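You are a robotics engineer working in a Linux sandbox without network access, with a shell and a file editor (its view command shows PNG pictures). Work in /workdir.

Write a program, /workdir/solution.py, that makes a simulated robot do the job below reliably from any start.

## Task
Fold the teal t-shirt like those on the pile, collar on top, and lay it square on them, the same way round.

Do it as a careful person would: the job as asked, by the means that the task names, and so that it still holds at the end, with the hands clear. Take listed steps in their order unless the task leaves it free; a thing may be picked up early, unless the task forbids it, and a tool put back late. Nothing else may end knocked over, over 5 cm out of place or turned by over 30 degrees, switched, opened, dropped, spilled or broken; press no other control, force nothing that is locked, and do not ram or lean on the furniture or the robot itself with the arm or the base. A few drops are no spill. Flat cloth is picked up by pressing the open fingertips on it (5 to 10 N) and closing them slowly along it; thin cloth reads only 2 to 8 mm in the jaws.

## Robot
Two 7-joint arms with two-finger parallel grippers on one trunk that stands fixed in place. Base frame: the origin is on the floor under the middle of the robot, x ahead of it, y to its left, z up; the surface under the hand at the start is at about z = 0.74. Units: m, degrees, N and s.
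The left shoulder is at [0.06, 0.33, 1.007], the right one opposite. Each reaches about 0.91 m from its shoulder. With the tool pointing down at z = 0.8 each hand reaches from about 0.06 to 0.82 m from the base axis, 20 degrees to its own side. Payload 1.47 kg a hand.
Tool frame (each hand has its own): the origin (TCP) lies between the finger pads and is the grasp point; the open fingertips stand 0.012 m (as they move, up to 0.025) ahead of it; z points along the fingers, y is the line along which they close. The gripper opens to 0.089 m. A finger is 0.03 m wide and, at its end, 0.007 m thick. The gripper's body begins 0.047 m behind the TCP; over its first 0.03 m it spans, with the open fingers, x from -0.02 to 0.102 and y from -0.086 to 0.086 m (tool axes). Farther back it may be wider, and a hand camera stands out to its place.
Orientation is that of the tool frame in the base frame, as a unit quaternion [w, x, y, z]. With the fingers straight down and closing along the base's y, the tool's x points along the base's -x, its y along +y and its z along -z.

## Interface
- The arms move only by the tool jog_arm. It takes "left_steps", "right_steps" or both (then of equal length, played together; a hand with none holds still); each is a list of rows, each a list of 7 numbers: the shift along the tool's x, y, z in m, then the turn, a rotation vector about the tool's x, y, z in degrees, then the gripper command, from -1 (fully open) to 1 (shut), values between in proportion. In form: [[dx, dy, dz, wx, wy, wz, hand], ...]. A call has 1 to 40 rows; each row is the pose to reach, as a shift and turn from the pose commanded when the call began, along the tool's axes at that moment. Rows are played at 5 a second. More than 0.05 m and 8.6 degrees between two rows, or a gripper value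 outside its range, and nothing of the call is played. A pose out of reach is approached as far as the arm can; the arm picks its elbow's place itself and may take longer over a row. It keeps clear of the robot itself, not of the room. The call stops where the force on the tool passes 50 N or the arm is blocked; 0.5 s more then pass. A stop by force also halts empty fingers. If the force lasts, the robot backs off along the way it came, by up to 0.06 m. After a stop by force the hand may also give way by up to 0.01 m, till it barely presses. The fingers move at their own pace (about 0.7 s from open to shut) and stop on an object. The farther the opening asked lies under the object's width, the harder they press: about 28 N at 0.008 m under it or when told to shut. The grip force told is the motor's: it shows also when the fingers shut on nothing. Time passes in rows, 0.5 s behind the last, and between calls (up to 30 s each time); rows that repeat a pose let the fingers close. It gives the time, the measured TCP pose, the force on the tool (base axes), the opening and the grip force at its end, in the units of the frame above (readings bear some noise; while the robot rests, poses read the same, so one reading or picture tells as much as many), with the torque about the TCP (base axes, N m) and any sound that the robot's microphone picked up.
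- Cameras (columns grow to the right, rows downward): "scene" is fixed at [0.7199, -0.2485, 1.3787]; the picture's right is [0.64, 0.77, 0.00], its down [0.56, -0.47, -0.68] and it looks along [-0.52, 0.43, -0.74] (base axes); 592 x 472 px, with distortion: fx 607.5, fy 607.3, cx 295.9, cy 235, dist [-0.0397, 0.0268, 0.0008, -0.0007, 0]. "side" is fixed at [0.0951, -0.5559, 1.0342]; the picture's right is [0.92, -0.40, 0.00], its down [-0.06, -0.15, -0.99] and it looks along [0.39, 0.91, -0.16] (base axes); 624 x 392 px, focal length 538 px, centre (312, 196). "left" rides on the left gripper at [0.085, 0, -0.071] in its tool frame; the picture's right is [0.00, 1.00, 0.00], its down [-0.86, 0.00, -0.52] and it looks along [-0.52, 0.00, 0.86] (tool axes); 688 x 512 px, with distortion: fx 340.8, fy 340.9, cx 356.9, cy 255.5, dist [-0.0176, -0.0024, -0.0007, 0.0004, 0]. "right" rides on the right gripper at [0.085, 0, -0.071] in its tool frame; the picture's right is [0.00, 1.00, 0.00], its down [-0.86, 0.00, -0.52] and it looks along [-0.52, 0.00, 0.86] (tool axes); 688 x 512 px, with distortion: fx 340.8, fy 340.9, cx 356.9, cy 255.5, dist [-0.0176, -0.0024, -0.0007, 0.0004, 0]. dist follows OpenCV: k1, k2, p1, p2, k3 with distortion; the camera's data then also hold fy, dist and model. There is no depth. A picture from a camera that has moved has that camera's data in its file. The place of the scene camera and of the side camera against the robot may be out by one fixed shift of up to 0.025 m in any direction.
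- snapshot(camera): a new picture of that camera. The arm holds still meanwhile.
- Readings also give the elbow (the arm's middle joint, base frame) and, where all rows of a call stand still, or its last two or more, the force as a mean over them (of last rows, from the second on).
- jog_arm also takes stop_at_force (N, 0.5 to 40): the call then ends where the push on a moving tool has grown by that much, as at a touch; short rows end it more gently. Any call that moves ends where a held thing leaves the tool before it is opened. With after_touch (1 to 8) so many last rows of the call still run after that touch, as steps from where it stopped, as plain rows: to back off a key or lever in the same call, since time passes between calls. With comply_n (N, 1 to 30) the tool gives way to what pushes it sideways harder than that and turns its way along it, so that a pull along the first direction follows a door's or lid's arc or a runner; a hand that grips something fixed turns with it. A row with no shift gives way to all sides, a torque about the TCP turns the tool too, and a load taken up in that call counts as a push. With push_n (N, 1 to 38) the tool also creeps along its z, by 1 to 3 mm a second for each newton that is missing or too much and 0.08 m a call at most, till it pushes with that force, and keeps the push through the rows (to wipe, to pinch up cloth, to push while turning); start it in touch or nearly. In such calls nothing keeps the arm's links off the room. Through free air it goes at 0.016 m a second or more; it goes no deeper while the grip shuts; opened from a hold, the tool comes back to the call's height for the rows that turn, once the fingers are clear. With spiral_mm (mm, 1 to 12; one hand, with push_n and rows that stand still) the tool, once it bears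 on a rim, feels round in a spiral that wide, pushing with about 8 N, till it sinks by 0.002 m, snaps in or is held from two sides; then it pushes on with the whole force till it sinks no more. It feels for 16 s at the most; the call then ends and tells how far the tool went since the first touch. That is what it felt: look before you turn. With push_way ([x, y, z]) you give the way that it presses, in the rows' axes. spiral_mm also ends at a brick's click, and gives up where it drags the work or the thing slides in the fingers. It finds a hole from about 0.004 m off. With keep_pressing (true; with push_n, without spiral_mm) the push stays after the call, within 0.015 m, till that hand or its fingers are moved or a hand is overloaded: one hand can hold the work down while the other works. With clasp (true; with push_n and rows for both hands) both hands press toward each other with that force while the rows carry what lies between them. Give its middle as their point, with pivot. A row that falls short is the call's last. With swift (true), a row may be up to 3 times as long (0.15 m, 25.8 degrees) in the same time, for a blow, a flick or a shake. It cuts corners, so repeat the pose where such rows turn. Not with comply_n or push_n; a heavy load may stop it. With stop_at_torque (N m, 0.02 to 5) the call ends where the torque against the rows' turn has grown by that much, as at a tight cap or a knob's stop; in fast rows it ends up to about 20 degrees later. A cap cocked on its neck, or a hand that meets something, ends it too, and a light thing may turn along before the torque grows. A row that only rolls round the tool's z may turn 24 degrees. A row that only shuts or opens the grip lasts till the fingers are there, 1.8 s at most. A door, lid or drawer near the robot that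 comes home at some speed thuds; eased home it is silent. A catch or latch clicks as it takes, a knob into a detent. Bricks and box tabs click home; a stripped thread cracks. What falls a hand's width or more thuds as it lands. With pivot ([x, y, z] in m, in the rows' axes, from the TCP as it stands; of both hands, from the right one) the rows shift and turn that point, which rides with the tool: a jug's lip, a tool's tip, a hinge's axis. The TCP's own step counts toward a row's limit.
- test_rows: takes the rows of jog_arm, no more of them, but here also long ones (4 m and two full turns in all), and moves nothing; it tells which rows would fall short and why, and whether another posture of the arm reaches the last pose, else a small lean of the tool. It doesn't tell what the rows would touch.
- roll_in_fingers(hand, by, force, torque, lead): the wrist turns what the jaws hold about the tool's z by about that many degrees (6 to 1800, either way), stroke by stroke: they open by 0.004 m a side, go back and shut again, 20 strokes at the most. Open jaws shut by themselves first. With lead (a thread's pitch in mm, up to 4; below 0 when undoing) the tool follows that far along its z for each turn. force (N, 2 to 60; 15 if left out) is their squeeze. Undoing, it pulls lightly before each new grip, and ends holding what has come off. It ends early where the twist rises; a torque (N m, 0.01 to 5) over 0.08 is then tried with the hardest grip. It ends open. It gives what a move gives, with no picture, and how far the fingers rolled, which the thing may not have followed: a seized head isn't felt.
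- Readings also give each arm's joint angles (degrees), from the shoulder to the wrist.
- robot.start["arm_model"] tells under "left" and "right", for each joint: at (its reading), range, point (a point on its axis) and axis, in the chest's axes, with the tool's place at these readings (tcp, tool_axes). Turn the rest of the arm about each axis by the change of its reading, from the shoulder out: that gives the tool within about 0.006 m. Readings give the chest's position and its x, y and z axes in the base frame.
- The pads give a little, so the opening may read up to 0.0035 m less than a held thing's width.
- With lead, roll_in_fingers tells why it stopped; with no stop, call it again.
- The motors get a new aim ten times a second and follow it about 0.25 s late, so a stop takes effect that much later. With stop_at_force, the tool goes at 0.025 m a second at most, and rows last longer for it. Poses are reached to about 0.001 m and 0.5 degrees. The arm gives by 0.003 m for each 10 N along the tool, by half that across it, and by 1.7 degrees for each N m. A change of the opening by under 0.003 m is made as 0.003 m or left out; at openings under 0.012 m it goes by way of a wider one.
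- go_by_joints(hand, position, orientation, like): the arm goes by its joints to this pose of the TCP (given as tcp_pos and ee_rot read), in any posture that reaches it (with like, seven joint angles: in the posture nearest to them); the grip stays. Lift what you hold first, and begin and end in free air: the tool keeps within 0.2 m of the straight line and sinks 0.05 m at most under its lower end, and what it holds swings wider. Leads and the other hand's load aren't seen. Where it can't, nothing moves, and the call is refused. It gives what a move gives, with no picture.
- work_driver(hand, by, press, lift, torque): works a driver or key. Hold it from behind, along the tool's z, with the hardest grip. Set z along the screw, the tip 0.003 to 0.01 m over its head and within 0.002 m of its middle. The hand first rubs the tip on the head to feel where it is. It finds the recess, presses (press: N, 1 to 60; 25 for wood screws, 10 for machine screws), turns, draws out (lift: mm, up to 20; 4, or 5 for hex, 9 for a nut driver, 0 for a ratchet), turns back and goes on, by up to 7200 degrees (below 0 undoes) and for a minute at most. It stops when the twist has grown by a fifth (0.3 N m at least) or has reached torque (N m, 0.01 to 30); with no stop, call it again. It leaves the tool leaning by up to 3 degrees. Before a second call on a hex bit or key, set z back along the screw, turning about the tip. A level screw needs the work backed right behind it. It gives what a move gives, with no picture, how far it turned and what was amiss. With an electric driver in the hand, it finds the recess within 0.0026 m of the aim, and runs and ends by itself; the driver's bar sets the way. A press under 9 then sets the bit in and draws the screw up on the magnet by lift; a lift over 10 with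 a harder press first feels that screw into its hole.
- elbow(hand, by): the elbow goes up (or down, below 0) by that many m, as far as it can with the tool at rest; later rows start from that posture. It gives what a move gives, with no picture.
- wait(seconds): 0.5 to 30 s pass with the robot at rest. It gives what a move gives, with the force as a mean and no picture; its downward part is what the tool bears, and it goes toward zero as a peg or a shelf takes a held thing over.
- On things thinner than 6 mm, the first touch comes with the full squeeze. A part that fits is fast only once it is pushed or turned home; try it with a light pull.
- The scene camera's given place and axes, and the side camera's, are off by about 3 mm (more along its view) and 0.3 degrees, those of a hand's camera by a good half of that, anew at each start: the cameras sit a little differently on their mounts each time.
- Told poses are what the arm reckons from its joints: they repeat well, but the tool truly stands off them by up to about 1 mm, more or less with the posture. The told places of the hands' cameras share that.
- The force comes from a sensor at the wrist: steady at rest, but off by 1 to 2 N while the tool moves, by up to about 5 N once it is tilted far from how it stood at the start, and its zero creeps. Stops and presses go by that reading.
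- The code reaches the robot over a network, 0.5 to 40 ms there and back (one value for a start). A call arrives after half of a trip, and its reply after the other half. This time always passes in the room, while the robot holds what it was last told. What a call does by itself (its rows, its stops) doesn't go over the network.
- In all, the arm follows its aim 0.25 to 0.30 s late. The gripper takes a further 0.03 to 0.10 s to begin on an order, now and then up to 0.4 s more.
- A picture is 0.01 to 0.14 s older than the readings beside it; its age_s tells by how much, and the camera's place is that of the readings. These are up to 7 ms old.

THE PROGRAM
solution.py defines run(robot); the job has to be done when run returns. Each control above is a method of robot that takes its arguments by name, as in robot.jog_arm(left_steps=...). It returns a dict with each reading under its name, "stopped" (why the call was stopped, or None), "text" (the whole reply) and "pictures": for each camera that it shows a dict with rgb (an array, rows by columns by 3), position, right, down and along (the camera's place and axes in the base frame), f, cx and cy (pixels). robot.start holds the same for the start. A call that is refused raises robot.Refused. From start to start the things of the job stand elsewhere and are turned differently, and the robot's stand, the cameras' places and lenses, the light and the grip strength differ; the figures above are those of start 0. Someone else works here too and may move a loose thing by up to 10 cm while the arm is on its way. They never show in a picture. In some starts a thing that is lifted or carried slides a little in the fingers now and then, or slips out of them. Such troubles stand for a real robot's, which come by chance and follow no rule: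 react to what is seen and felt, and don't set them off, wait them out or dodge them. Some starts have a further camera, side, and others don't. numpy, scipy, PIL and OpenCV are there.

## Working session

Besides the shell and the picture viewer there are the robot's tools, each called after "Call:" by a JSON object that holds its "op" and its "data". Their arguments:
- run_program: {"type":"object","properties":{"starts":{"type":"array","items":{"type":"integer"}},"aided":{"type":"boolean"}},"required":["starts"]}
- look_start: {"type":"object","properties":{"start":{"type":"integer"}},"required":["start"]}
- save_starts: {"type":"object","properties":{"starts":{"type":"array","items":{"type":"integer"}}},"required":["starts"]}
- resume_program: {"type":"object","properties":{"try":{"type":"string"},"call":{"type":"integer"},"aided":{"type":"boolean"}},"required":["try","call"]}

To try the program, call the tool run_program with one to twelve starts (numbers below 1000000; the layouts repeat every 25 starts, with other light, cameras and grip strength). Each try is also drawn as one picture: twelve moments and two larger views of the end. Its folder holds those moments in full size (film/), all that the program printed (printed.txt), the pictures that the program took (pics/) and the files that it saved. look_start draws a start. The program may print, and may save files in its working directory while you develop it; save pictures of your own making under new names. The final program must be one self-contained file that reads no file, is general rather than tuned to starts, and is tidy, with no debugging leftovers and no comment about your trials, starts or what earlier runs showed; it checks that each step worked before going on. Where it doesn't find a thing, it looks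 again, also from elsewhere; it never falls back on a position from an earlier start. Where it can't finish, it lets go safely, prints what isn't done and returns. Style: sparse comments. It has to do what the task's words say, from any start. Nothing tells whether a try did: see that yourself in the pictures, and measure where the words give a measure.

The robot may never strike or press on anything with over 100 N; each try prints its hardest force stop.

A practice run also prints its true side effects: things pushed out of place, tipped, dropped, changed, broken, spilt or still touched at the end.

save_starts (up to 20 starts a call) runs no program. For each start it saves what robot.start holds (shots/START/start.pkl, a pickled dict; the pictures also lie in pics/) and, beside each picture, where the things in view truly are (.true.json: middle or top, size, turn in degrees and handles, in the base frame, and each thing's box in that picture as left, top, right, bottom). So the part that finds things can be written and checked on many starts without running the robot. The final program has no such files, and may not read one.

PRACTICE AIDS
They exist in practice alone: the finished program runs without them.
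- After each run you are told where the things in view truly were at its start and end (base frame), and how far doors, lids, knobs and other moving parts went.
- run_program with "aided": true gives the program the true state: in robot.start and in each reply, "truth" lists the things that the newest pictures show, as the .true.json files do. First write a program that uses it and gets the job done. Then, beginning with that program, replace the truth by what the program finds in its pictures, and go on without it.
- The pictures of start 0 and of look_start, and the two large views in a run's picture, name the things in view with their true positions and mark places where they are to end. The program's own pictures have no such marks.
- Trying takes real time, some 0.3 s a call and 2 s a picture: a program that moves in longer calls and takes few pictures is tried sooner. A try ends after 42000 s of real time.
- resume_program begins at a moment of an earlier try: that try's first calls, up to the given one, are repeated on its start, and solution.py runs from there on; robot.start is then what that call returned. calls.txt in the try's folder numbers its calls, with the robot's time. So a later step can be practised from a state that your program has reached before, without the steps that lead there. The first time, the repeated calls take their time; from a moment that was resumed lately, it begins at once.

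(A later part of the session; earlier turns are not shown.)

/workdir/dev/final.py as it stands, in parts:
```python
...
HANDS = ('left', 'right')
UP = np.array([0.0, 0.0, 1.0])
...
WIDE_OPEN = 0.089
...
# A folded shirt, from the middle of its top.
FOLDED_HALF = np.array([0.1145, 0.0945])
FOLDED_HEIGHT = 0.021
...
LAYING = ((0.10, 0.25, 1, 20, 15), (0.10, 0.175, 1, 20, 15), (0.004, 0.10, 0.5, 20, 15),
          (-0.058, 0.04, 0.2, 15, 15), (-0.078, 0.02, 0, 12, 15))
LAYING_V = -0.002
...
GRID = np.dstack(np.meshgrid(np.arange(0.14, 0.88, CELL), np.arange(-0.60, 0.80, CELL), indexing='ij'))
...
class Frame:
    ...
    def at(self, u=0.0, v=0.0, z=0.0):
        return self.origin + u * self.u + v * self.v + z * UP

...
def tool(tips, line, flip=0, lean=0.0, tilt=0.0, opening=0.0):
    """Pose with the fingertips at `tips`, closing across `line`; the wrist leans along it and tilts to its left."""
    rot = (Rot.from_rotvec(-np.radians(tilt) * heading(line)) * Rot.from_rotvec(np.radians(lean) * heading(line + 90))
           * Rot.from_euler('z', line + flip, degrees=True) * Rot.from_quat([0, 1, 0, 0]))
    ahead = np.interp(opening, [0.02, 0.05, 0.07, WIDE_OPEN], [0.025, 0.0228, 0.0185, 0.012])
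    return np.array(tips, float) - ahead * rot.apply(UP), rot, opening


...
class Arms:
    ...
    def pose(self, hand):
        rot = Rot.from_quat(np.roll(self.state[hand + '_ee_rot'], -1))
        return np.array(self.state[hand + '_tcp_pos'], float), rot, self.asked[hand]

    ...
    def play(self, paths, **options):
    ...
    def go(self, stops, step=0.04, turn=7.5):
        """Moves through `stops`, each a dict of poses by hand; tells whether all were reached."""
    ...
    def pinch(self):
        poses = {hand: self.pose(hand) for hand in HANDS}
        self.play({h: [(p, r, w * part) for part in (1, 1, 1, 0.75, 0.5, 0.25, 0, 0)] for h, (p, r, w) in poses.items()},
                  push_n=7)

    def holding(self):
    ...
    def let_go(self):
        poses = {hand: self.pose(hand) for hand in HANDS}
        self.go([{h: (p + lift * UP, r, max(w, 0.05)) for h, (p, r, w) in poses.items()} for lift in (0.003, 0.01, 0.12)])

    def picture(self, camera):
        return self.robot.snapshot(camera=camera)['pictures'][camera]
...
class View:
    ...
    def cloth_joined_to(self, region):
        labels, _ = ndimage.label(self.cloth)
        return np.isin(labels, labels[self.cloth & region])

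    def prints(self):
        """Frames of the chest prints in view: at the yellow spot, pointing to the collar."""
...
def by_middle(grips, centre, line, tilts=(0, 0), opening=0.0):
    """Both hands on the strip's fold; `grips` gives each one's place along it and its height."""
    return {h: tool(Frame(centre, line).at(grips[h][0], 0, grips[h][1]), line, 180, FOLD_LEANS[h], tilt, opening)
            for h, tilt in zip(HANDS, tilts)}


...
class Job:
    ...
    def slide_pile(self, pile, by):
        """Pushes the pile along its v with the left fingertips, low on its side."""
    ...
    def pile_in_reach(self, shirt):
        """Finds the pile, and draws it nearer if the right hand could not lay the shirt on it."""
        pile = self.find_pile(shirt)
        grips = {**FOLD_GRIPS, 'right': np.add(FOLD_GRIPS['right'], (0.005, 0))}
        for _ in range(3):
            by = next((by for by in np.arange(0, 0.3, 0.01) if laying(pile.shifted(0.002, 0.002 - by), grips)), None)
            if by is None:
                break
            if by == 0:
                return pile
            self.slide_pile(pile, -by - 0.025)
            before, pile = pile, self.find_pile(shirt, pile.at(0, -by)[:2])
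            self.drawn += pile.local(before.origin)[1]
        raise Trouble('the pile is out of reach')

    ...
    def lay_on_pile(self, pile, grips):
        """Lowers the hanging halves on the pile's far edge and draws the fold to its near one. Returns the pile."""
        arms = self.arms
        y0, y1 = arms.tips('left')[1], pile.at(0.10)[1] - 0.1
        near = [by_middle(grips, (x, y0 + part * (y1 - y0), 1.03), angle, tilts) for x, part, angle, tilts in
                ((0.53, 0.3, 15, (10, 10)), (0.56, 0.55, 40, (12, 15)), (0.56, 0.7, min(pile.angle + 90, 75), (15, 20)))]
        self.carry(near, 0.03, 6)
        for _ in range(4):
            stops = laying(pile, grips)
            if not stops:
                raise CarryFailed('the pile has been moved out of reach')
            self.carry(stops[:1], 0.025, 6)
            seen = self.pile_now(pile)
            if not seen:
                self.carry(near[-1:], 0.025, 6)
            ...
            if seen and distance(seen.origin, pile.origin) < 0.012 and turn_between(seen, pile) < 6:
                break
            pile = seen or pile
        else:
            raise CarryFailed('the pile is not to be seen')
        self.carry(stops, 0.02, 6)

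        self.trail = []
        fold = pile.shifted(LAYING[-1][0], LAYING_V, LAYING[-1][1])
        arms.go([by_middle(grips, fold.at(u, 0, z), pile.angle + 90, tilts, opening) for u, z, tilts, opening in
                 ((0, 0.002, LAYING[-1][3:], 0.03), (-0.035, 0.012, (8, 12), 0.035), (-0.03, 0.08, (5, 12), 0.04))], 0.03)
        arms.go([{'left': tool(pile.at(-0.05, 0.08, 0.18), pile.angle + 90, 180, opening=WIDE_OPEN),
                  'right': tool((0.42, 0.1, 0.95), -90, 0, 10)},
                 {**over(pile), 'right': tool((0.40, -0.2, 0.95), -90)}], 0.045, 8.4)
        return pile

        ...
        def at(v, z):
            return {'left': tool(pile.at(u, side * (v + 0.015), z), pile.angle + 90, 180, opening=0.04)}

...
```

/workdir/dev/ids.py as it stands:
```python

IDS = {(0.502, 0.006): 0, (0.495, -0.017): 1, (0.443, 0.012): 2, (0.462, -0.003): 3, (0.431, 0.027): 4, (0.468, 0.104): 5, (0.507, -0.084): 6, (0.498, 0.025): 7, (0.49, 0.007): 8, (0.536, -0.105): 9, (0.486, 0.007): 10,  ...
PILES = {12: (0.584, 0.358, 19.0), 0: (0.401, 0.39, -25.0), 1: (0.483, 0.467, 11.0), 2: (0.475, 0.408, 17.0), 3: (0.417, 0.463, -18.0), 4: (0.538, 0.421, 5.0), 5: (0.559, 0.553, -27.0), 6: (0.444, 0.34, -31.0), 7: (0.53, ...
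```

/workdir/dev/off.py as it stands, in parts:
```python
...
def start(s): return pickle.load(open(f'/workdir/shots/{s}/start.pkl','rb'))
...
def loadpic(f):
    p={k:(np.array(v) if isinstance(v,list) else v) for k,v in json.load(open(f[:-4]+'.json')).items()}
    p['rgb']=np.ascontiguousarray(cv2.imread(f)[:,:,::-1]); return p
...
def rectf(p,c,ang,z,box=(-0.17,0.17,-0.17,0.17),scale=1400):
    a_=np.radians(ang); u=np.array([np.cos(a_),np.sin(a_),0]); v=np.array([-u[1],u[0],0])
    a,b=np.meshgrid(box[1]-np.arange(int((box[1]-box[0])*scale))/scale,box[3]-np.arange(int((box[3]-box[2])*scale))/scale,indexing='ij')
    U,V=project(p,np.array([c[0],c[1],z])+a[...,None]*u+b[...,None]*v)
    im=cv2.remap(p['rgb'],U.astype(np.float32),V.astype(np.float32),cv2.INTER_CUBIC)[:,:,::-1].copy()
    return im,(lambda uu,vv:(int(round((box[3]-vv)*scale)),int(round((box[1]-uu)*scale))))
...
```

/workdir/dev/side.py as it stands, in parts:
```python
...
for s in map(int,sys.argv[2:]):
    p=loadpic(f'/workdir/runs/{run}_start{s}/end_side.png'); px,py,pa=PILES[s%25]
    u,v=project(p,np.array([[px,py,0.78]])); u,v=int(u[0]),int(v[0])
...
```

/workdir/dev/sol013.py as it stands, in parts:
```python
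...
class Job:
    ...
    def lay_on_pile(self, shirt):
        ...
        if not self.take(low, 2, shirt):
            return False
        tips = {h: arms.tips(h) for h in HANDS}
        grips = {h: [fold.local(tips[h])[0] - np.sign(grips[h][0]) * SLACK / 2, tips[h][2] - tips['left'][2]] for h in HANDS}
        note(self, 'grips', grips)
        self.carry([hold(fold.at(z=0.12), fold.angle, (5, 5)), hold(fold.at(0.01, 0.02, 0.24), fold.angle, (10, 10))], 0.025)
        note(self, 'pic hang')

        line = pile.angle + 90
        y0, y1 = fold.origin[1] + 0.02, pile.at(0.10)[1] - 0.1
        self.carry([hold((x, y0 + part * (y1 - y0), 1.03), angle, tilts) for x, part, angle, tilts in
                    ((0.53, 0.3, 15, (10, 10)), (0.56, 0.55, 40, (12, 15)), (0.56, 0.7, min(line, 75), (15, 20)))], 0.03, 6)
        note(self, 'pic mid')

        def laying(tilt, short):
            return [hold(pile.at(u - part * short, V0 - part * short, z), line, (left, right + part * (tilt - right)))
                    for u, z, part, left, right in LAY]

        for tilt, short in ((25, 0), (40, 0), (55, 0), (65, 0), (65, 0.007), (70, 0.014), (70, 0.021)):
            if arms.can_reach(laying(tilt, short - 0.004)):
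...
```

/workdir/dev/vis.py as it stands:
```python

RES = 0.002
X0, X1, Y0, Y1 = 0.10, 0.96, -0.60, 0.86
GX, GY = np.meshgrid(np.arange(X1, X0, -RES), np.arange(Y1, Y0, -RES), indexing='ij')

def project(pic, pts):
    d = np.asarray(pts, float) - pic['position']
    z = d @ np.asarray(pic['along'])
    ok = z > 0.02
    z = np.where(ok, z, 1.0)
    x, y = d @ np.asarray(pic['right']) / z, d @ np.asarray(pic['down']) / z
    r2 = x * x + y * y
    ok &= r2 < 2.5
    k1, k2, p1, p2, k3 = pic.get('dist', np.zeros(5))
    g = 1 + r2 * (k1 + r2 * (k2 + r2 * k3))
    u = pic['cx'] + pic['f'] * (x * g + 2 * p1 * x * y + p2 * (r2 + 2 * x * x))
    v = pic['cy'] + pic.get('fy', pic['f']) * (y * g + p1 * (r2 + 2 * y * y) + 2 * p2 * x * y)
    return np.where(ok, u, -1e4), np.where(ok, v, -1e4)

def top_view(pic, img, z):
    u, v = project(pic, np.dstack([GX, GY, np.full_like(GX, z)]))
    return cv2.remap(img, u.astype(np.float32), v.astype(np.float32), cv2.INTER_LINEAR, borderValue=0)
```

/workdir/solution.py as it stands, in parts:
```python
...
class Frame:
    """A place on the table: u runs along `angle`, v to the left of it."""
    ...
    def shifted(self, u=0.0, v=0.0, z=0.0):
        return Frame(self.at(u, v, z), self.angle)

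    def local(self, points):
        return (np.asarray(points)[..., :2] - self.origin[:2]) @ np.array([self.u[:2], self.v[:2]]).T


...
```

```bash
cd /workdir; cat > /tmp/r.py <<'E'
exec(open('/workdir/dev/off.py').read()); exec(open('/workdir/dev/ids.py').read())
S={}; exec(open('/workdir/solution.py').read(),S); Frame=S['Frame']
G=S['FOLD_GRIPS']; G2={**G,'right':np.add(G['right'],(0.005,0))}
for k,(x,y,a) in sorted(PILES.items()):
    p=Frame((x,y,0.782),a); st=S['laying'](p,G)
    r=None
    if st:
        tip=st[0]['left'][0]+0.025*st[0]['left'][1].apply([0,0,1]); r=(round(np.degrees(np.arccos(-st[0]['right'][1].apply([0,0,1])[2]))), round(0.1-p.local(tip)[0],3))
    print(k,r,[round(next(by for by in np.arange(0,0.3,0.01) if S['laying'](p.shifted(0.002,m-by),G2)),2) for m in (0.002,0.004,0.012,0.02)])
E
python3 /tmp/r.py
```

```text
0 (44, np.float64(0.0)) [np.float64(0.0), np.float64(0.0), np.float64(0.0), np.float64(0.0)]
1 (74, np.float64(0.012)) [np.float64(0.01), np.float64(0.01), np.float64(0.02), np.float64(0.03)]
2 (63, np.float64(-0.0)) [np.float64(0.0), np.float64(0.0), np.float64(0.0), np.float64(0.0)]
3 (44, np.float64(-0.0)) [np.float64(0.0), np.float64(0.0), np.float64(0.0), np.float64(0.0)]
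4 (71, np.float64(0.007)) [np.float64(0.0), np.float64(0.0), np.float64(0.0), np.float64(0.01)]
5 None [np.float64(0.12), np.float64(0.12), np.float64(0.13), np.float64(0.14)]
6 (44, np.float64(-0.0)) [np.float64(0.0), np.float64(0.0), np.float64(0.0), np.float64(0.0)]
7 (63, np.float64(0.0)) [np.float64(0.0), np.float64(0.0), np.float64(0.0), np.float64(0.0)]
8 (63, np.float64(-0.0)) [np.float64(0.0), np.float64(0.0), np.float64(0.0), np.float64(0.0)]
9 (44, np.float64(0.0)) [np.float64(0.0), np.float64(0.0), np.float64(0.0), np.float64(0.0)]
10 (44, np.float64(-0.0)) [np.float64(0.0), np.float64(0.0), np.float64(0.0), np.float64(0.0)]
11 (71, np.float64(0.007)) [np.float64(0.0), np.float64(0.01), np.float64(0.01), np.float64(0.02)]
12 (74, np.float64(0.012)) [np.float64(0.0), np.float64(0.0), np.float64(0.01), np.float64(0.02)]
13 (44, np.float64(0.0)) [np.float64(0.0), np.float64(0.0), np.float64(0.0), np.float64(0.0)]
14 (44, np.float64(-0.0)) [np.float64(0.0), np.float64(0.0), np.float64(0.0), np.float64(0.0)]
15 (63, np.float64(-0.0)) [np.float64(0.0), np.float64(0.0), np.float64(0.0), np.float64(0.0)]
16 (53, np.float64(-0.0)) [np.float64(0.0), np.float64(0.0), np.float64(0.0), np.float64(0.0)]
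17 (71, np.float64(0.007)) [np.float64(0.0), np.float64(0.0), np.float64(0.01), np.float64(0.01)]
18 None [np.float64(0.04), np.float64(0.04), np.float64(0.05), np.float64(0.05)]
19 (63, np.float64(-0.0)) [np.float64(0.0), np.float64(0.0), np.float64(0.0), np.float64(0.0)]
20 None [np.float64(0.02), np.float64(0.02), np.float64(0.03), np.float64(0.04)]
21 (63, np.float64(0.0)) [np.float64(0.0), np.float64(0.0), np.float64(0.0), np.float64(0.0)]
22 (44, np.float64(-0.0)) [np.float64(0.0), np.float64(0.0), np.float64(0.0), np.float64(0.0)]
23 (53, np.float64(0.0)) [np.float64(0.0), np.float64(0.0), np.float64(0.0), np.float64(0.0)]
24 None [np.float64(0.03), np.float64(0.03), np.float64(0.04), np.float64(0.05)]
```

```bash
cd /workdir; python3 - <<'E'
s=open('dev/final.py').read()
def rep(a,b):
    global s
    assert s.count(a)==1,a
    s=s.replace(a,b)
rep("pile.shifted(0.002, 0.002 - by)","pile.shifted(0.002, 0.012 - by)")
rep("self.slide_pile(pile, -by - 0.025)","self.slide_pile(pile, -by - 0.02)")
rep("""        poses = {hand: self.pose(hand) for hand in HANDS}
        self.play({h: [(p, r, w * part) for part in (1, 1, 1, 0.75, 0.5, 0.25, 0, 0)] for h, (p, r, w) in poses.items()},
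                  push_n=7)
""","""        poses = {hand: self.pose(hand) for hand in HANDS}
        closing = (1, 1, 1, 0.75, 0.5, 0.25, 0, 0)
        self.play({h: [(p, r, w * part) for part in closing] for h, (p, r, w) in poses.items()}, push_n=7)
""")
rep("""        self.go([{h: (p + lift * UP, r, max(w, 0.05)) for h, (p, r, w) in poses.items()} for lift in (0.003, 0.01, 0.12)])
""","""        self.go([{h: (p + lift * UP, r, max(w, 0.05)) for h, (p, r, w) in poses.items()}
                 for lift in (0.003, 0.01, 0.12)])
""")
rep("""        near = [by_middle(grips, (x, y0 + part * (y1 - y0), 1.03), angle, tilts) for x, part, angle, tilts in
                ((0.53, 0.3, 15, (10, 10)), (0.56, 0.55, 40, (12, 15)), (0.56, 0.7, min(pile.angle + 90, 75), (15, 20)))]
""","""        line = pile.angle + 90
        near = [by_middle(grips, (x, y0 + part * (y1 - y0), 1.03), angle, tilts) for x, part, angle, tilts in
                ((0.53, 0.3, 15, (10, 10)), (0.56, 0.55, 40, (12, 15)), (0.56, 0.7, min(line, 75), (15, 20)))]
""")
rep("""        fold = pile.shifted(LAYING[-1][0], LAYING_V, LAYING[-1][1])
        arms.go([by_middle(grips, fold.at(u, 0, z), pile.angle + 90, tilts, opening) for u, z, tilts, opening in
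                 ((0, 0.002, LAYING[-1][3:], 0.03), (-0.035, 0.012, (8, 12), 0.035), (-0.03, 0.08, (5, 12), 0.04))], 0.03)
        arms.go([{'left': tool(pile.at(-0.05, 0.08, 0.18), pile.angle + 90, 180, opening=WIDE_OPEN),
""","""        fold, line = pile.shifted(LAYING[-1][0], LAYING_V, LAYING[-1][1]), pile.angle + 90
        arms.go([by_middle(grips, fold.at(u, 0, z), line, tilts, opening) for u, z, tilts, opening in
                 ((0, 0.002, (12, 15), 0.03), (-0.035, 0.012, (8, 12), 0.035), (-0.03, 0.08, (5, 12), 0.04))], 0.03)
        arms.go([{'left': tool(pile.at(-0.05, 0.08, 0.18), line, 180, opening=WIDE_OPEN),
""")
open('dev/final.py','w').write(s)
E
cp dev/final.py solution.py; awk 'length>120' solution.py; python3 dev/mock.py 0 5 24 12 17
```

```text
The shirt lies folded on the pile.
0 calls 30 folds 3 pile [0.401 0.39  0.772] packet (array([0.0048, 0.0044]), 0.3)
The shirt lies folded on the pile.
5 calls 42 folds 3 pile [0.559 0.554 0.772] packet (array([0.0041, 0.0044]), 0.3)
The shirt lies folded on the pile.
24 calls 42 folds 3 pile [0.446 0.474 0.772] packet (array([0.0045, 0.0044]), 0.3)
The shirt lies folded on the pile.
12 calls 30 folds 3 pile [0.584 0.358 0.772] packet (array([0.0048, 0.0044]), 0.3)
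The shirt lies folded on the pile.
17 calls 42 folds 3 pile [0.472 0.484 0.772] packet (array([0.0047, 0.0044]), 0.3)
```

Call:
{"op": "run_program", "data": {"starts": [30,36,40,41,42,44,47,48,26,37,43,49]}}

```text
start 30: the program ran to its end; ended at 132 s after 62 calls; force stops 0; side effects: none; picture: runs/017_start30/film.png
truly, at the start (base frame, m): teal t-shirt middle [0.468, 0.105, 0.742], its own corners (two of the hem, then the upper outer ends) [[0.222, 0.249, 0.742], [0.253, -0.082, 0.742], [0.605, -0.136, 0.743], [0.559, 0.366, 0.743]], the middle of its top edge [0.67, 0.123, 0.742], 100% lying open; steriliser tin middle [0.413, -0.305, 0.765], turned -90.0 degrees
truly, at the end (base frame, m): teal t-shirt middle [0.556, 0.562, 0.797], its own corners (two of the hem, then the upper outer ends) [[0.63, 0.557, 0.795], [0.626, 0.506, 0.797], [0.605, 0.549, 0.791], [0.57, 0.5, 0.801]], the middle of its top edge [0.658, 0.516, 0.783], 26% lying open; steriliser tin middle [0.413, -0.305, 0.765], turned -90.0 degrees; folded teal t-shirt middle [0.559, 0.557, 0.771], turned -115.0 degrees; folded teal t-shirt middle [0.556, 0.564, 0.75], turned -116.0 degrees
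The shirt lies folded on the pile.

start 36: the program ran to its end; ended at 139 s after 74 calls; force stops 0; side effects: none; picture: runs/017_start36/film.png
truly, at the start (base frame, m): teal t-shirt middle [0.467, 0.107, 0.742], its own corners (two of the hem, then the upper outer ends) [[0.22, 0.249, 0.742], [0.254, -0.082, 0.742], [0.607, -0.132, 0.743], [0.555, 0.37, 0.743]], the middle of its top edge [0.669, 0.128, 0.742], 100% lying open; steriliser tin middle [0.413, -0.305, 0.765], turned -90.0 degrees; folded teal t-shirt middle [0.373, 0.534, 0.771], turned -97.0 degrees; folded teal t-shirt middle [0.371, 0.532, 0.75], turned -100.0 degrees
truly, at the end (base frame, m): teal t-shirt middle [0.361, 0.533, 0.795], its own corners (two of the hem, then the upper outer ends) [[0.47, 0.595, 0.8], [0.447, 0.479, 0.798], [0.396, 0.497, 0.806], [0.387, 0.502, 0.799]], the middle of its top edge [0.47, 0.53, 0.783], 27% lying open; steriliser tin middle [0.413, -0.305, 0.765], turned -90.0 degrees; folded teal t-shirt middle [0.369, 0.538, 0.771], turned -94.0 degrees; folded teal t-shirt middle [0.367, 0.535, 0.75], turned -95.0 degrees
The shirt lies folded on the pile.

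start 40: the program ran to its end; ended at 94 s after 47 calls; force stops 0; side effects: none; picture: runs/017_start40/film.png
truly, at the start (base frame, m): teal t-shirt middle [0.491, -0.002, 0.742], its own corners (two of the hem, then the upper outer ends) [[0.247, 0.145, 0.742], [0.274, -0.186, 0.742], [0.626, -0.244, 0.742], [0.585, 0.259, 0.743]], the middle of its top edge [0.693, 0.015, 0.742], 100% lying open; folded teal t-shirt middle [0.511, 0.43, 0.771], turned -87.0 degrees; steriliser tin middle [0.413, -0.405, 0.765], turned -90.0 degrees; folded teal t-shirt middle [0.51, 0.434, 0.75], turned -89.0 degrees
truly, at the end (base frame, m): teal t-shirt middle [0.499, 0.427, 0.796], its own corners (two of the hem, then the upper outer ends) [[0.577, 0.462, 0.791], [0.612, 0.407, 0.785], [0.536, 0.469, 0.792], [0.537, 0.377, 0.795]], the middle of its top edge [0.611, 0.43, 0.784], 26% lying open; folded teal t-shirt middle [0.511, 0.43, 0.771], turned -87.0 degrees; folded teal t-shirt middle [0.51, 0.434, 0.75], turned -89.0 degrees; steriliser tin middle [0.413, -0.405, 0.765], turned -90.0 degrees
The shirt lies folded on the pile.

start 41: the program ran to its end; ended at 100 s after 47 calls; force stops 0; side effects: none; picture: runs/017_start41/film.png
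truly, at the start (base frame, m): teal t-shirt middle [0.494, 0.012, 0.742], its own corners (two of the hem, then the upper outer ends) [[0.292, 0.213, 0.742], [0.239, -0.115, 0.742], [0.567, -0.256, 0.743], [0.648, 0.242, 0.743]], the middle of its top edge [0.694, -0.021, 0.742], 100% lying open; steriliser tin middle [0.413, -0.405, 0.765], turned -90.0 degrees; folded teal t-shirt middle [0.508, 0.411, 0.771], turned -98.0 degrees; folded teal t-shirt middle [0.506, 0.409, 0.75], turned -101.0 degrees
truly, at the end (base frame, m): teal t-shirt middle [0.504, 0.415, 0.795], its own corners (two of the hem, then the upper outer ends) [[0.587, 0.437, 0.795], [0.583, 0.386, 0.793], [0.553, 0.425, 0.788], [0.545, 0.361, 0.799]], the middle of its top edge [0.62, 0.397, 0.783], 27% lying open; folded teal t-shirt middle [0.508, 0.411, 0.771], turned -98.0 degrees; folded teal t-shirt middle [0.506, 0.409, 0.75], turned -101.0 degrees; steriliser tin middle [0.413, -0.405, 0.765], turned -90.0 degrees
The shirt lies folded on the pile.

start 42: the program ran to its end; ended at 132 s after 67 calls; force stops 0; side effects: none; picture: runs/017_start42/film.png
truly, at the start (base frame, m): teal t-shirt middle [0.501, -0.014, 0.742], its own corners (two of the hem, then the upper outer ends) [[0.261, 0.14, 0.742], [0.279, -0.192, 0.742], [0.629, -0.26, 0.743], [0.602, 0.244, 0.743]], the middle of its top edge [0.704, -0.003, 0.742], 100% lying open; steriliser tin middle [0.413, -0.405, 0.765], turned -90.0 degrees; folded teal t-shirt middle [0.472, 0.483, 0.771], turned -99.0 degrees; folded teal t-shirt middle [0.47, 0.482, 0.75], turned -102.0 degrees
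truly, at the end (base frame, m): teal t-shirt middle [0.463, 0.481, 0.796], its own corners (two of the hem, then the upper outer ends) [[0.543, 0.493, 0.793], [0.558, 0.434, 0.787], [0.51, 0.52, 0.792], [0.512, 0.428, 0.801]], the middle of its top edge [0.571, 0.453, 0.783], 26% lying open; folded teal t-shirt middle [0.468, 0.486, 0.771], turned -97.0 degrees; folded teal t-shirt middle [0.465, 0.482, 0.75], turned -98.0 degrees; steriliser tin middle [0.413, -0.405, 0.765], turned -90.0 degrees
The shirt lies folded on the pile.

start 44: the program ran to its end; ended at 107 s after 52 calls; force stops 0; side effects: none; picture: runs/017_start44/film.png
truly, at the start (base frame, m): teal t-shirt middle [0.482, 0.039, 0.742], its own corners (two of the hem, then the upper outer ends) [[0.248, 0.202, 0.742], [0.253, -0.131, 0.742], [0.6, -0.212, 0.743], [0.593, 0.293, 0.743]], the middle of its top edge [0.685, 0.042, 0.742], 100% lying open; steriliser tin middle [0.413, -0.405, 0.765], turned -90.0 degrees; folded teal t-shirt middle [0.409, 0.446, 0.771], turned -70.0 degrees; folded teal t-shirt middle [0.406, 0.451, 0.75], turned -73.0 degrees
truly, at the end (base frame, m): teal t-shirt middle [0.405, 0.437, 0.796], its own corners (two of the hem, then the upper outer ends) [[0.469, 0.514, 0.788], [0.494, 0.441, 0.794], [0.446, 0.488, 0.788], [0.45, 0.403, 0.799]], the middle of its top edge [0.511, 0.471, 0.785], 26% lying open; folded teal t-shirt middle [0.409, 0.446, 0.771], turned -70.0 degrees; folded teal t-shirt middle [0.406, 0.451, 0.75], turned -73.0 degrees; steriliser tin middle [0.413, -0.405, 0.765], turned -90.0 degrees
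The shirt lies folded on the pile.

start 47: the program ran to its end; ended at 101 s after 47 calls; force stops 0; side effects: none; picture: runs/017_start47/film.png
truly, at the start (base frame, m): teal t-shirt middle [0.517, 0.025, 0.742], its own corners (two of the hem, then the upper outer ends) [[0.285, 0.191, 0.742], [0.286, -0.142, 0.742], [0.633, -0.227, 0.743], [0.631, 0.277, 0.743]], the middle of its top edge [0.72, 0.025, 0.742], 100% lying open; folded teal t-shirt middle [0.419, 0.438, 0.771], turned -99.0 degrees; folded teal t-shirt middle [0.418, 0.436, 0.75], turned -102.0 degrees; steriliser tin middle [0.413, -0.405, 0.765], turned -90.0 degrees
truly, at the end (base frame, m): teal t-shirt middle [0.41, 0.438, 0.797], its own corners (two of the hem, then the upper outer ends) [[0.498, 0.478, 0.783], [0.488, 0.373, 0.785], [0.456, 0.474, 0.79], [0.443, 0.39, 0.796]], the middle of its top edge [0.523, 0.415, 0.783], 27% lying open; folded teal t-shirt middle [0.419, 0.438, 0.771], turned -99.0 degrees; folded teal t-shirt middle [0.418, 0.436, 0.75], turned -102.0 degrees; steriliser tin middle [0.413, -0.405, 0.765], turned -90.0 degrees
The shirt lies folded on the pile.

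start 48: the program ran to its end; ended at 104 s after 52 calls; force stops 0; side effects: none; picture: runs/017_start48/film.png
truly, at the start (base frame, m): teal t-shirt middle [0.437, -0.004, 0.742], its own corners (two of the hem, then the upper outer ends) [[0.206, 0.163, 0.742], [0.205, -0.17, 0.742], [0.551, -0.257, 0.743], [0.552, 0.248, 0.743]], the middle of its top edge [0.64, -0.005, 0.742], 100% lying open; folded teal t-shirt middle [0.541, 0.367, 0.771], turned -85.0 degrees; folded teal t-shirt middle [0.541, 0.373, 0.75], turned -87.0 degrees; steriliser tin middle [0.413, -0.455, 0.765], turned -90.0 degrees
truly, at the end (base frame, m): teal t-shirt middle [0.535, 0.369, 0.796], its own corners (two of the hem, then the upper outer ends) [[0.609, 0.423, 0.795], [0.634, 0.347, 0.786], [0.576, 0.383, 0.786], [0.581, 0.326, 0.795]], the middle of its top edge [0.651, 0.376, 0.783], 27% lying open; folded teal t-shirt middle [0.541, 0.367, 0.771], turned -85.0 degrees; steriliser tin middle [0.413, -0.455, 0.765], turned -90.0 degrees
The shirt lies folded on the pile.

start 26: the program ran to its end; ended at 126 s after 62 calls; force stops 0; side effects: none; picture: runs/017_start26/film.png
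truly, at the start (base frame, m): teal t-shirt middle [0.495, -0.017, 0.742], its own corners (two of the hem, then the upper outer ends) [[0.257, 0.141, 0.742], [0.27, -0.192, 0.742], [0.619, -0.265, 0.742], [0.599, 0.239, 0.743]], the middle of its top edge [0.698, -0.009, 0.742], 100% lying open; folded teal t-shirt middle [0.483, 0.467, 0.771], turned -79.0 degrees; folded teal t-shirt middle [0.482, 0.477, 0.75], turned -81.0 degrees; steriliser tin middle [0.413, -0.405, 0.765], turned -90.0 degrees
truly, at the end (base frame, m): teal t-shirt middle [0.47, 0.473, 0.797], its own corners (two of the hem, then the upper outer ends) [[0.533, 0.556, 0.787], [0.557, 0.473, 0.788], [0.507, 0.524, 0.789], [0.516, 0.442, 0.802]], the middle of its top edge [0.582, 0.494, 0.783], 27% lying open; folded teal t-shirt middle [0.477, 0.471, 0.771], turned -76.0 degrees; folded teal t-shirt middle [0.476, 0.476, 0.75], turned -77.0 degrees; steriliser tin middle [0.413, -0.405, 0.765], turned -90.0 degrees
The shirt lies folded on the pile.

start 37: the program ran to its end; ended at 121 s after 62 calls; force stops 0; side effects: none; picture: runs/017_start37/film.png
truly, at the start (base frame, m): teal t-shirt middle [0.524, -0.123, 0.742], its own corners (two of the hem, then the upper outer ends) [[0.296, 0.048, 0.742], [0.289, -0.285, 0.742], [0.633, -0.378, 0.743], [0.644, 0.126, 0.743]], the middle of its top edge [0.727, -0.128, 0.742], 100% lying open; steriliser tin middle [0.463, -0.505, 0.765], turned -90.0 degrees
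truly, at the end (base frame, m): teal t-shirt middle [0.571, 0.356, 0.796], its own corners (two of the hem, then the upper outer ends) [[0.625, 0.404, 0.792], [0.66, 0.375, 0.788], [0.601, 0.397, 0.793], [0.641, 0.336, 0.805]], the middle of its top edge [0.681, 0.384, 0.783], 27% lying open; folded teal t-shirt middle [0.579, 0.36, 0.771], turned -68.0 degrees; folded teal t-shirt middle [0.577, 0.359, 0.75], turned -70.0 degrees; steriliser tin middle [0.463, -0.505, 0.765], turned -90.0 degrees
The shirt lies folded on the pile.

start 43: the program ran to its end; ended at 136 s after 67 calls; force stops 0; side effects: none; picture: runs/017_start43/film.png
truly, at the start (base frame, m): teal t-shirt middle [0.456, 0.045, 0.742], its own corners (two of the hem, then the upper outer ends) [[0.224, 0.21, 0.742], [0.226, -0.123, 0.742], [0.572, -0.207, 0.743], [0.569, 0.298, 0.743]], the middle of its top edge [0.659, 0.046, 0.742], 100% lying open; folded teal t-shirt middle [0.471, 0.528, 0.771], turned -100.0 degrees; steriliser tin middle [0.413, -0.355, 0.765], turned -90.0 degrees; folded teal t-shirt middle [0.47, 0.527, 0.75], turned -103.0 degrees
truly, at the end (base frame, m): teal t-shirt middle [0.46, 0.525, 0.797], its own corners (two of the hem, then the upper outer ends) [[0.538, 0.565, 0.795], [0.57, 0.461, 0.791], [0.492, 0.542, 0.794], [0.496, 0.467, 0.803]], the middle of its top edge [0.569, 0.497, 0.786], 27% lying open; folded teal t-shirt middle [0.467, 0.528, 0.771], turned -98.0 degrees; steriliser tin middle [0.413, -0.355, 0.765], turned -90.0 degrees; folded teal t-shirt middle [0.464, 0.523, 0.75], turned -98.0 degrees
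The shirt lies folded on the pile.

start 49: the program ran to its end; ended at 123 s after 62 calls; force stops 0; side effects: none; picture: runs/017_start49/film.png
truly, at the start (base frame, m): teal t-shirt middle [0.505, 0.031, 0.742], its own corners (two of the hem, then the upper outer ends) [[0.289, 0.218, 0.742], [0.26, -0.114, 0.742], [0.597, -0.23, 0.743], [0.641, 0.273, 0.743]], the middle of its top edge [0.707, 0.014, 0.742], 100% lying open; steriliser tin middle [0.463, -0.405, 0.765], turned -90.0 degrees; folded teal t-shirt middle [0.446, 0.473, 0.771], turned -65.0 degrees; folded teal t-shirt middle [0.442, 0.474, 0.75], turned -67.0 degrees
truly, at the end (base frame, m): teal t-shirt middle [0.433, 0.468, 0.797], its own corners (two of the hem, then the upper outer ends) [[0.494, 0.56, 0.788], [0.55, 0.48, 0.79], [0.456, 0.508, 0.787], [0.486, 0.439, 0.796]], the middle of its top edge [0.529, 0.518, 0.789], 26% lying open; folded teal t-shirt middle [0.442, 0.475, 0.771], turned -63.0 degrees; folded teal t-shirt middle [0.44, 0.47, 0.75], turned -64.0 degrees; steriliser tin middle [0.463, -0.405, 0.765], turned -90.0 degrees
The shirt lies folded on the pile.
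```

```bash
cd /workdir; cat > dev/fin.py <<'E'
# fin.py RUN which start[:x,y,turned] ...   which: -1 last left picture, or 'first' (first look at the top)
exec(open('/workdir/dev/off.py').read()); exec(open('/workdir/dev/ids.py').read())
S={}; exec(open('/workdir/dev/final.py').read(),S); Frame=S['Frame']; GRID=S['GRID']
run=sys.argv[1]; ims=[]
for a in sys.argv[2:]:
    s=int(a.split(':')[0]); d=f'/workdir/runs/{run}_start{s}'
    px,py,pa=PILES[s%25]
    if ':' in a: px,py,pa=map(float,a.split(':')[1].split(',')); pa+=90
    fs=sorted(glob.glob(d+'/pics/*_left.png')); lr=sorted(glob.glob(d+'/pics/*_right.png'))[-1]
    tops=[f for f in fs if os.path.basename(f)[:3]>os.path.basename(lr)[:3]]
    pile=Frame((px,py,0.782),pa); pl=pile.local(GRID); p=loadpic(tops[-1])
    v=S['View'](p,0.796); c=pl[v.cloth_joined_to((np.abs(pl)<S['FOLDED_HALF']).all(axis=2))]
    e=np.round((np.array([c.max(0),-c.min(0)])-S['FOLDED_HALF'])*1000).astype(int)
    print(s,'looks',len(tops),'print',[(np.round((pile.local(m.origin)-[-0.0405,0])*1000).tolist(),round(m.angle-pa,1)) for m in v.prints()],'beyond collar/left/fold/right',e.ravel().tolist(),'size',np.round(np.ptp(c,axis=0)*1000).tolist())
    im,px_=rectf(p,(px,py),pa,0.796,(-0.16,0.16,-0.14,0.14),1480)
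    cv2.rectangle(im,px_(0.1145,0.0945),px_(-0.1145,-0.0945),(0,0,255),1)
    cv2.putText(im,'%d (%d)'%(s,len(tops)),(5,20),0,0.7,(0,0,255),2); ims.append(im)
while len(ims)%4: ims.append(ims[0]*0)
cv2.imwrite('/workdir/my/fin.png',np.vstack([np.hstack(ims[i:i+4]) for i in range(0,len(ims),4)]))
E
python3 dev/fin.py 017 30:0.559,0.557,-115 36:0.369,0.538,-94 40 41 42:0.468,0.486,-97 44 47 48 26:0.477,0.471,-76 37:0.579,0.36,-68 43:0.467,0.528,-98 49:0.442,0.475,-63; cat runs/017_start36/calls.txt | tail -32 | tr '\n' ';'
```

```text
30 looks 2 print [([12.0, 5.0], 1.9)] beyond collar/left/fold/right [-3, 1, -2, -12] size [224.0, 178.0]
36 looks 4 print [([1.0, 1.0], 0.6)] beyond collar/left/fold/right [-1, -3, 0, 4] size [228.0, 191.0]
40 looks 1 print [([1.0, -3.0], 0.2)] beyond collar/left/fold/right [-7, 0, 0, 1] size [222.0, 190.0]
41 looks 1 print [([18.0, -4.0], 1.9)] beyond collar/left/fold/right [6, 0, -6, -7] size [229.0, 181.0]
42 looks 3 print [([8.0, -6.0], 1.4)] beyond collar/left/fold/right [3, -8, -5, 4] size [227.0, 186.0]
44 looks 2 print [([4.0, -6.0], 1.6)] beyond collar/left/fold/right [4, -7, -4, 1] size [229.0, 183.0]
47 looks 1 print [([10.0, -7.0], 2.8)] beyond collar/left/fold/right [6, 2, 0, 5] size [234.0, 195.0]
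48 looks 2 print [([11.0, -1.0], 1.6)] beyond collar/left/fold/right [2, 4, 0, -3] size [231.0, 191.0]
26 looks 2 print [([13.0, 1.0], -1.0)] beyond collar/left/fold/right [4, 10, -5, -6] size [227.0, 194.0]
37 looks 2 print [([11.0, -4.0], -2.6)] beyond collar/left/fold/right [1, -1, -1, 5] size [229.0, 194.0]
43 looks 3 print [([5.0, -12.0], 2.5)] beyond collar/left/fold/right [5, 2, -2, 0] size [232.0, 191.0]
49 looks 2 print [([-2.0, -2.0], 3.4)] beyond collar/left/fold/right [-6, -3, -1, -2] size [222.0, 184.0]
43 82.5 s jog_arm;44 84.5 s jog_arm;45 84.5 s snapshot;46 84.6 s snapshot;47 89.3 s jog_arm;48 92.1 s jog_arm;49 95.8 s jog_arm;50 98.3 s jog_arm;51 98.4 s snapshot;52 98.5 s snapshot;53 102.9 s jog_arm;54 105.5 s jog_arm;55 109.5 s jog_arm;56 110.2 s jog_arm;57 110.3 s snapshot;58 112.3 s jog_arm;59 114.0 s jog_arm;60 115.3 s jog_arm;61 117.7 s jog_arm;62 117.7 s snapshot;63 120.1 s jog_arm;64 121.6 s jog_arm;65 122.8 s jog_arm;66 124.9 s jog_arm;67 125.0 s snapshot;68 128.9 s go_by_joints;69 130.7 s jog_arm;70 132.7 s jog_arm;71 134.4 s jog_arm;72 138.3 s go_by_joints;73 139.0 s jog_arm;74 139.1 s snapshot;
```

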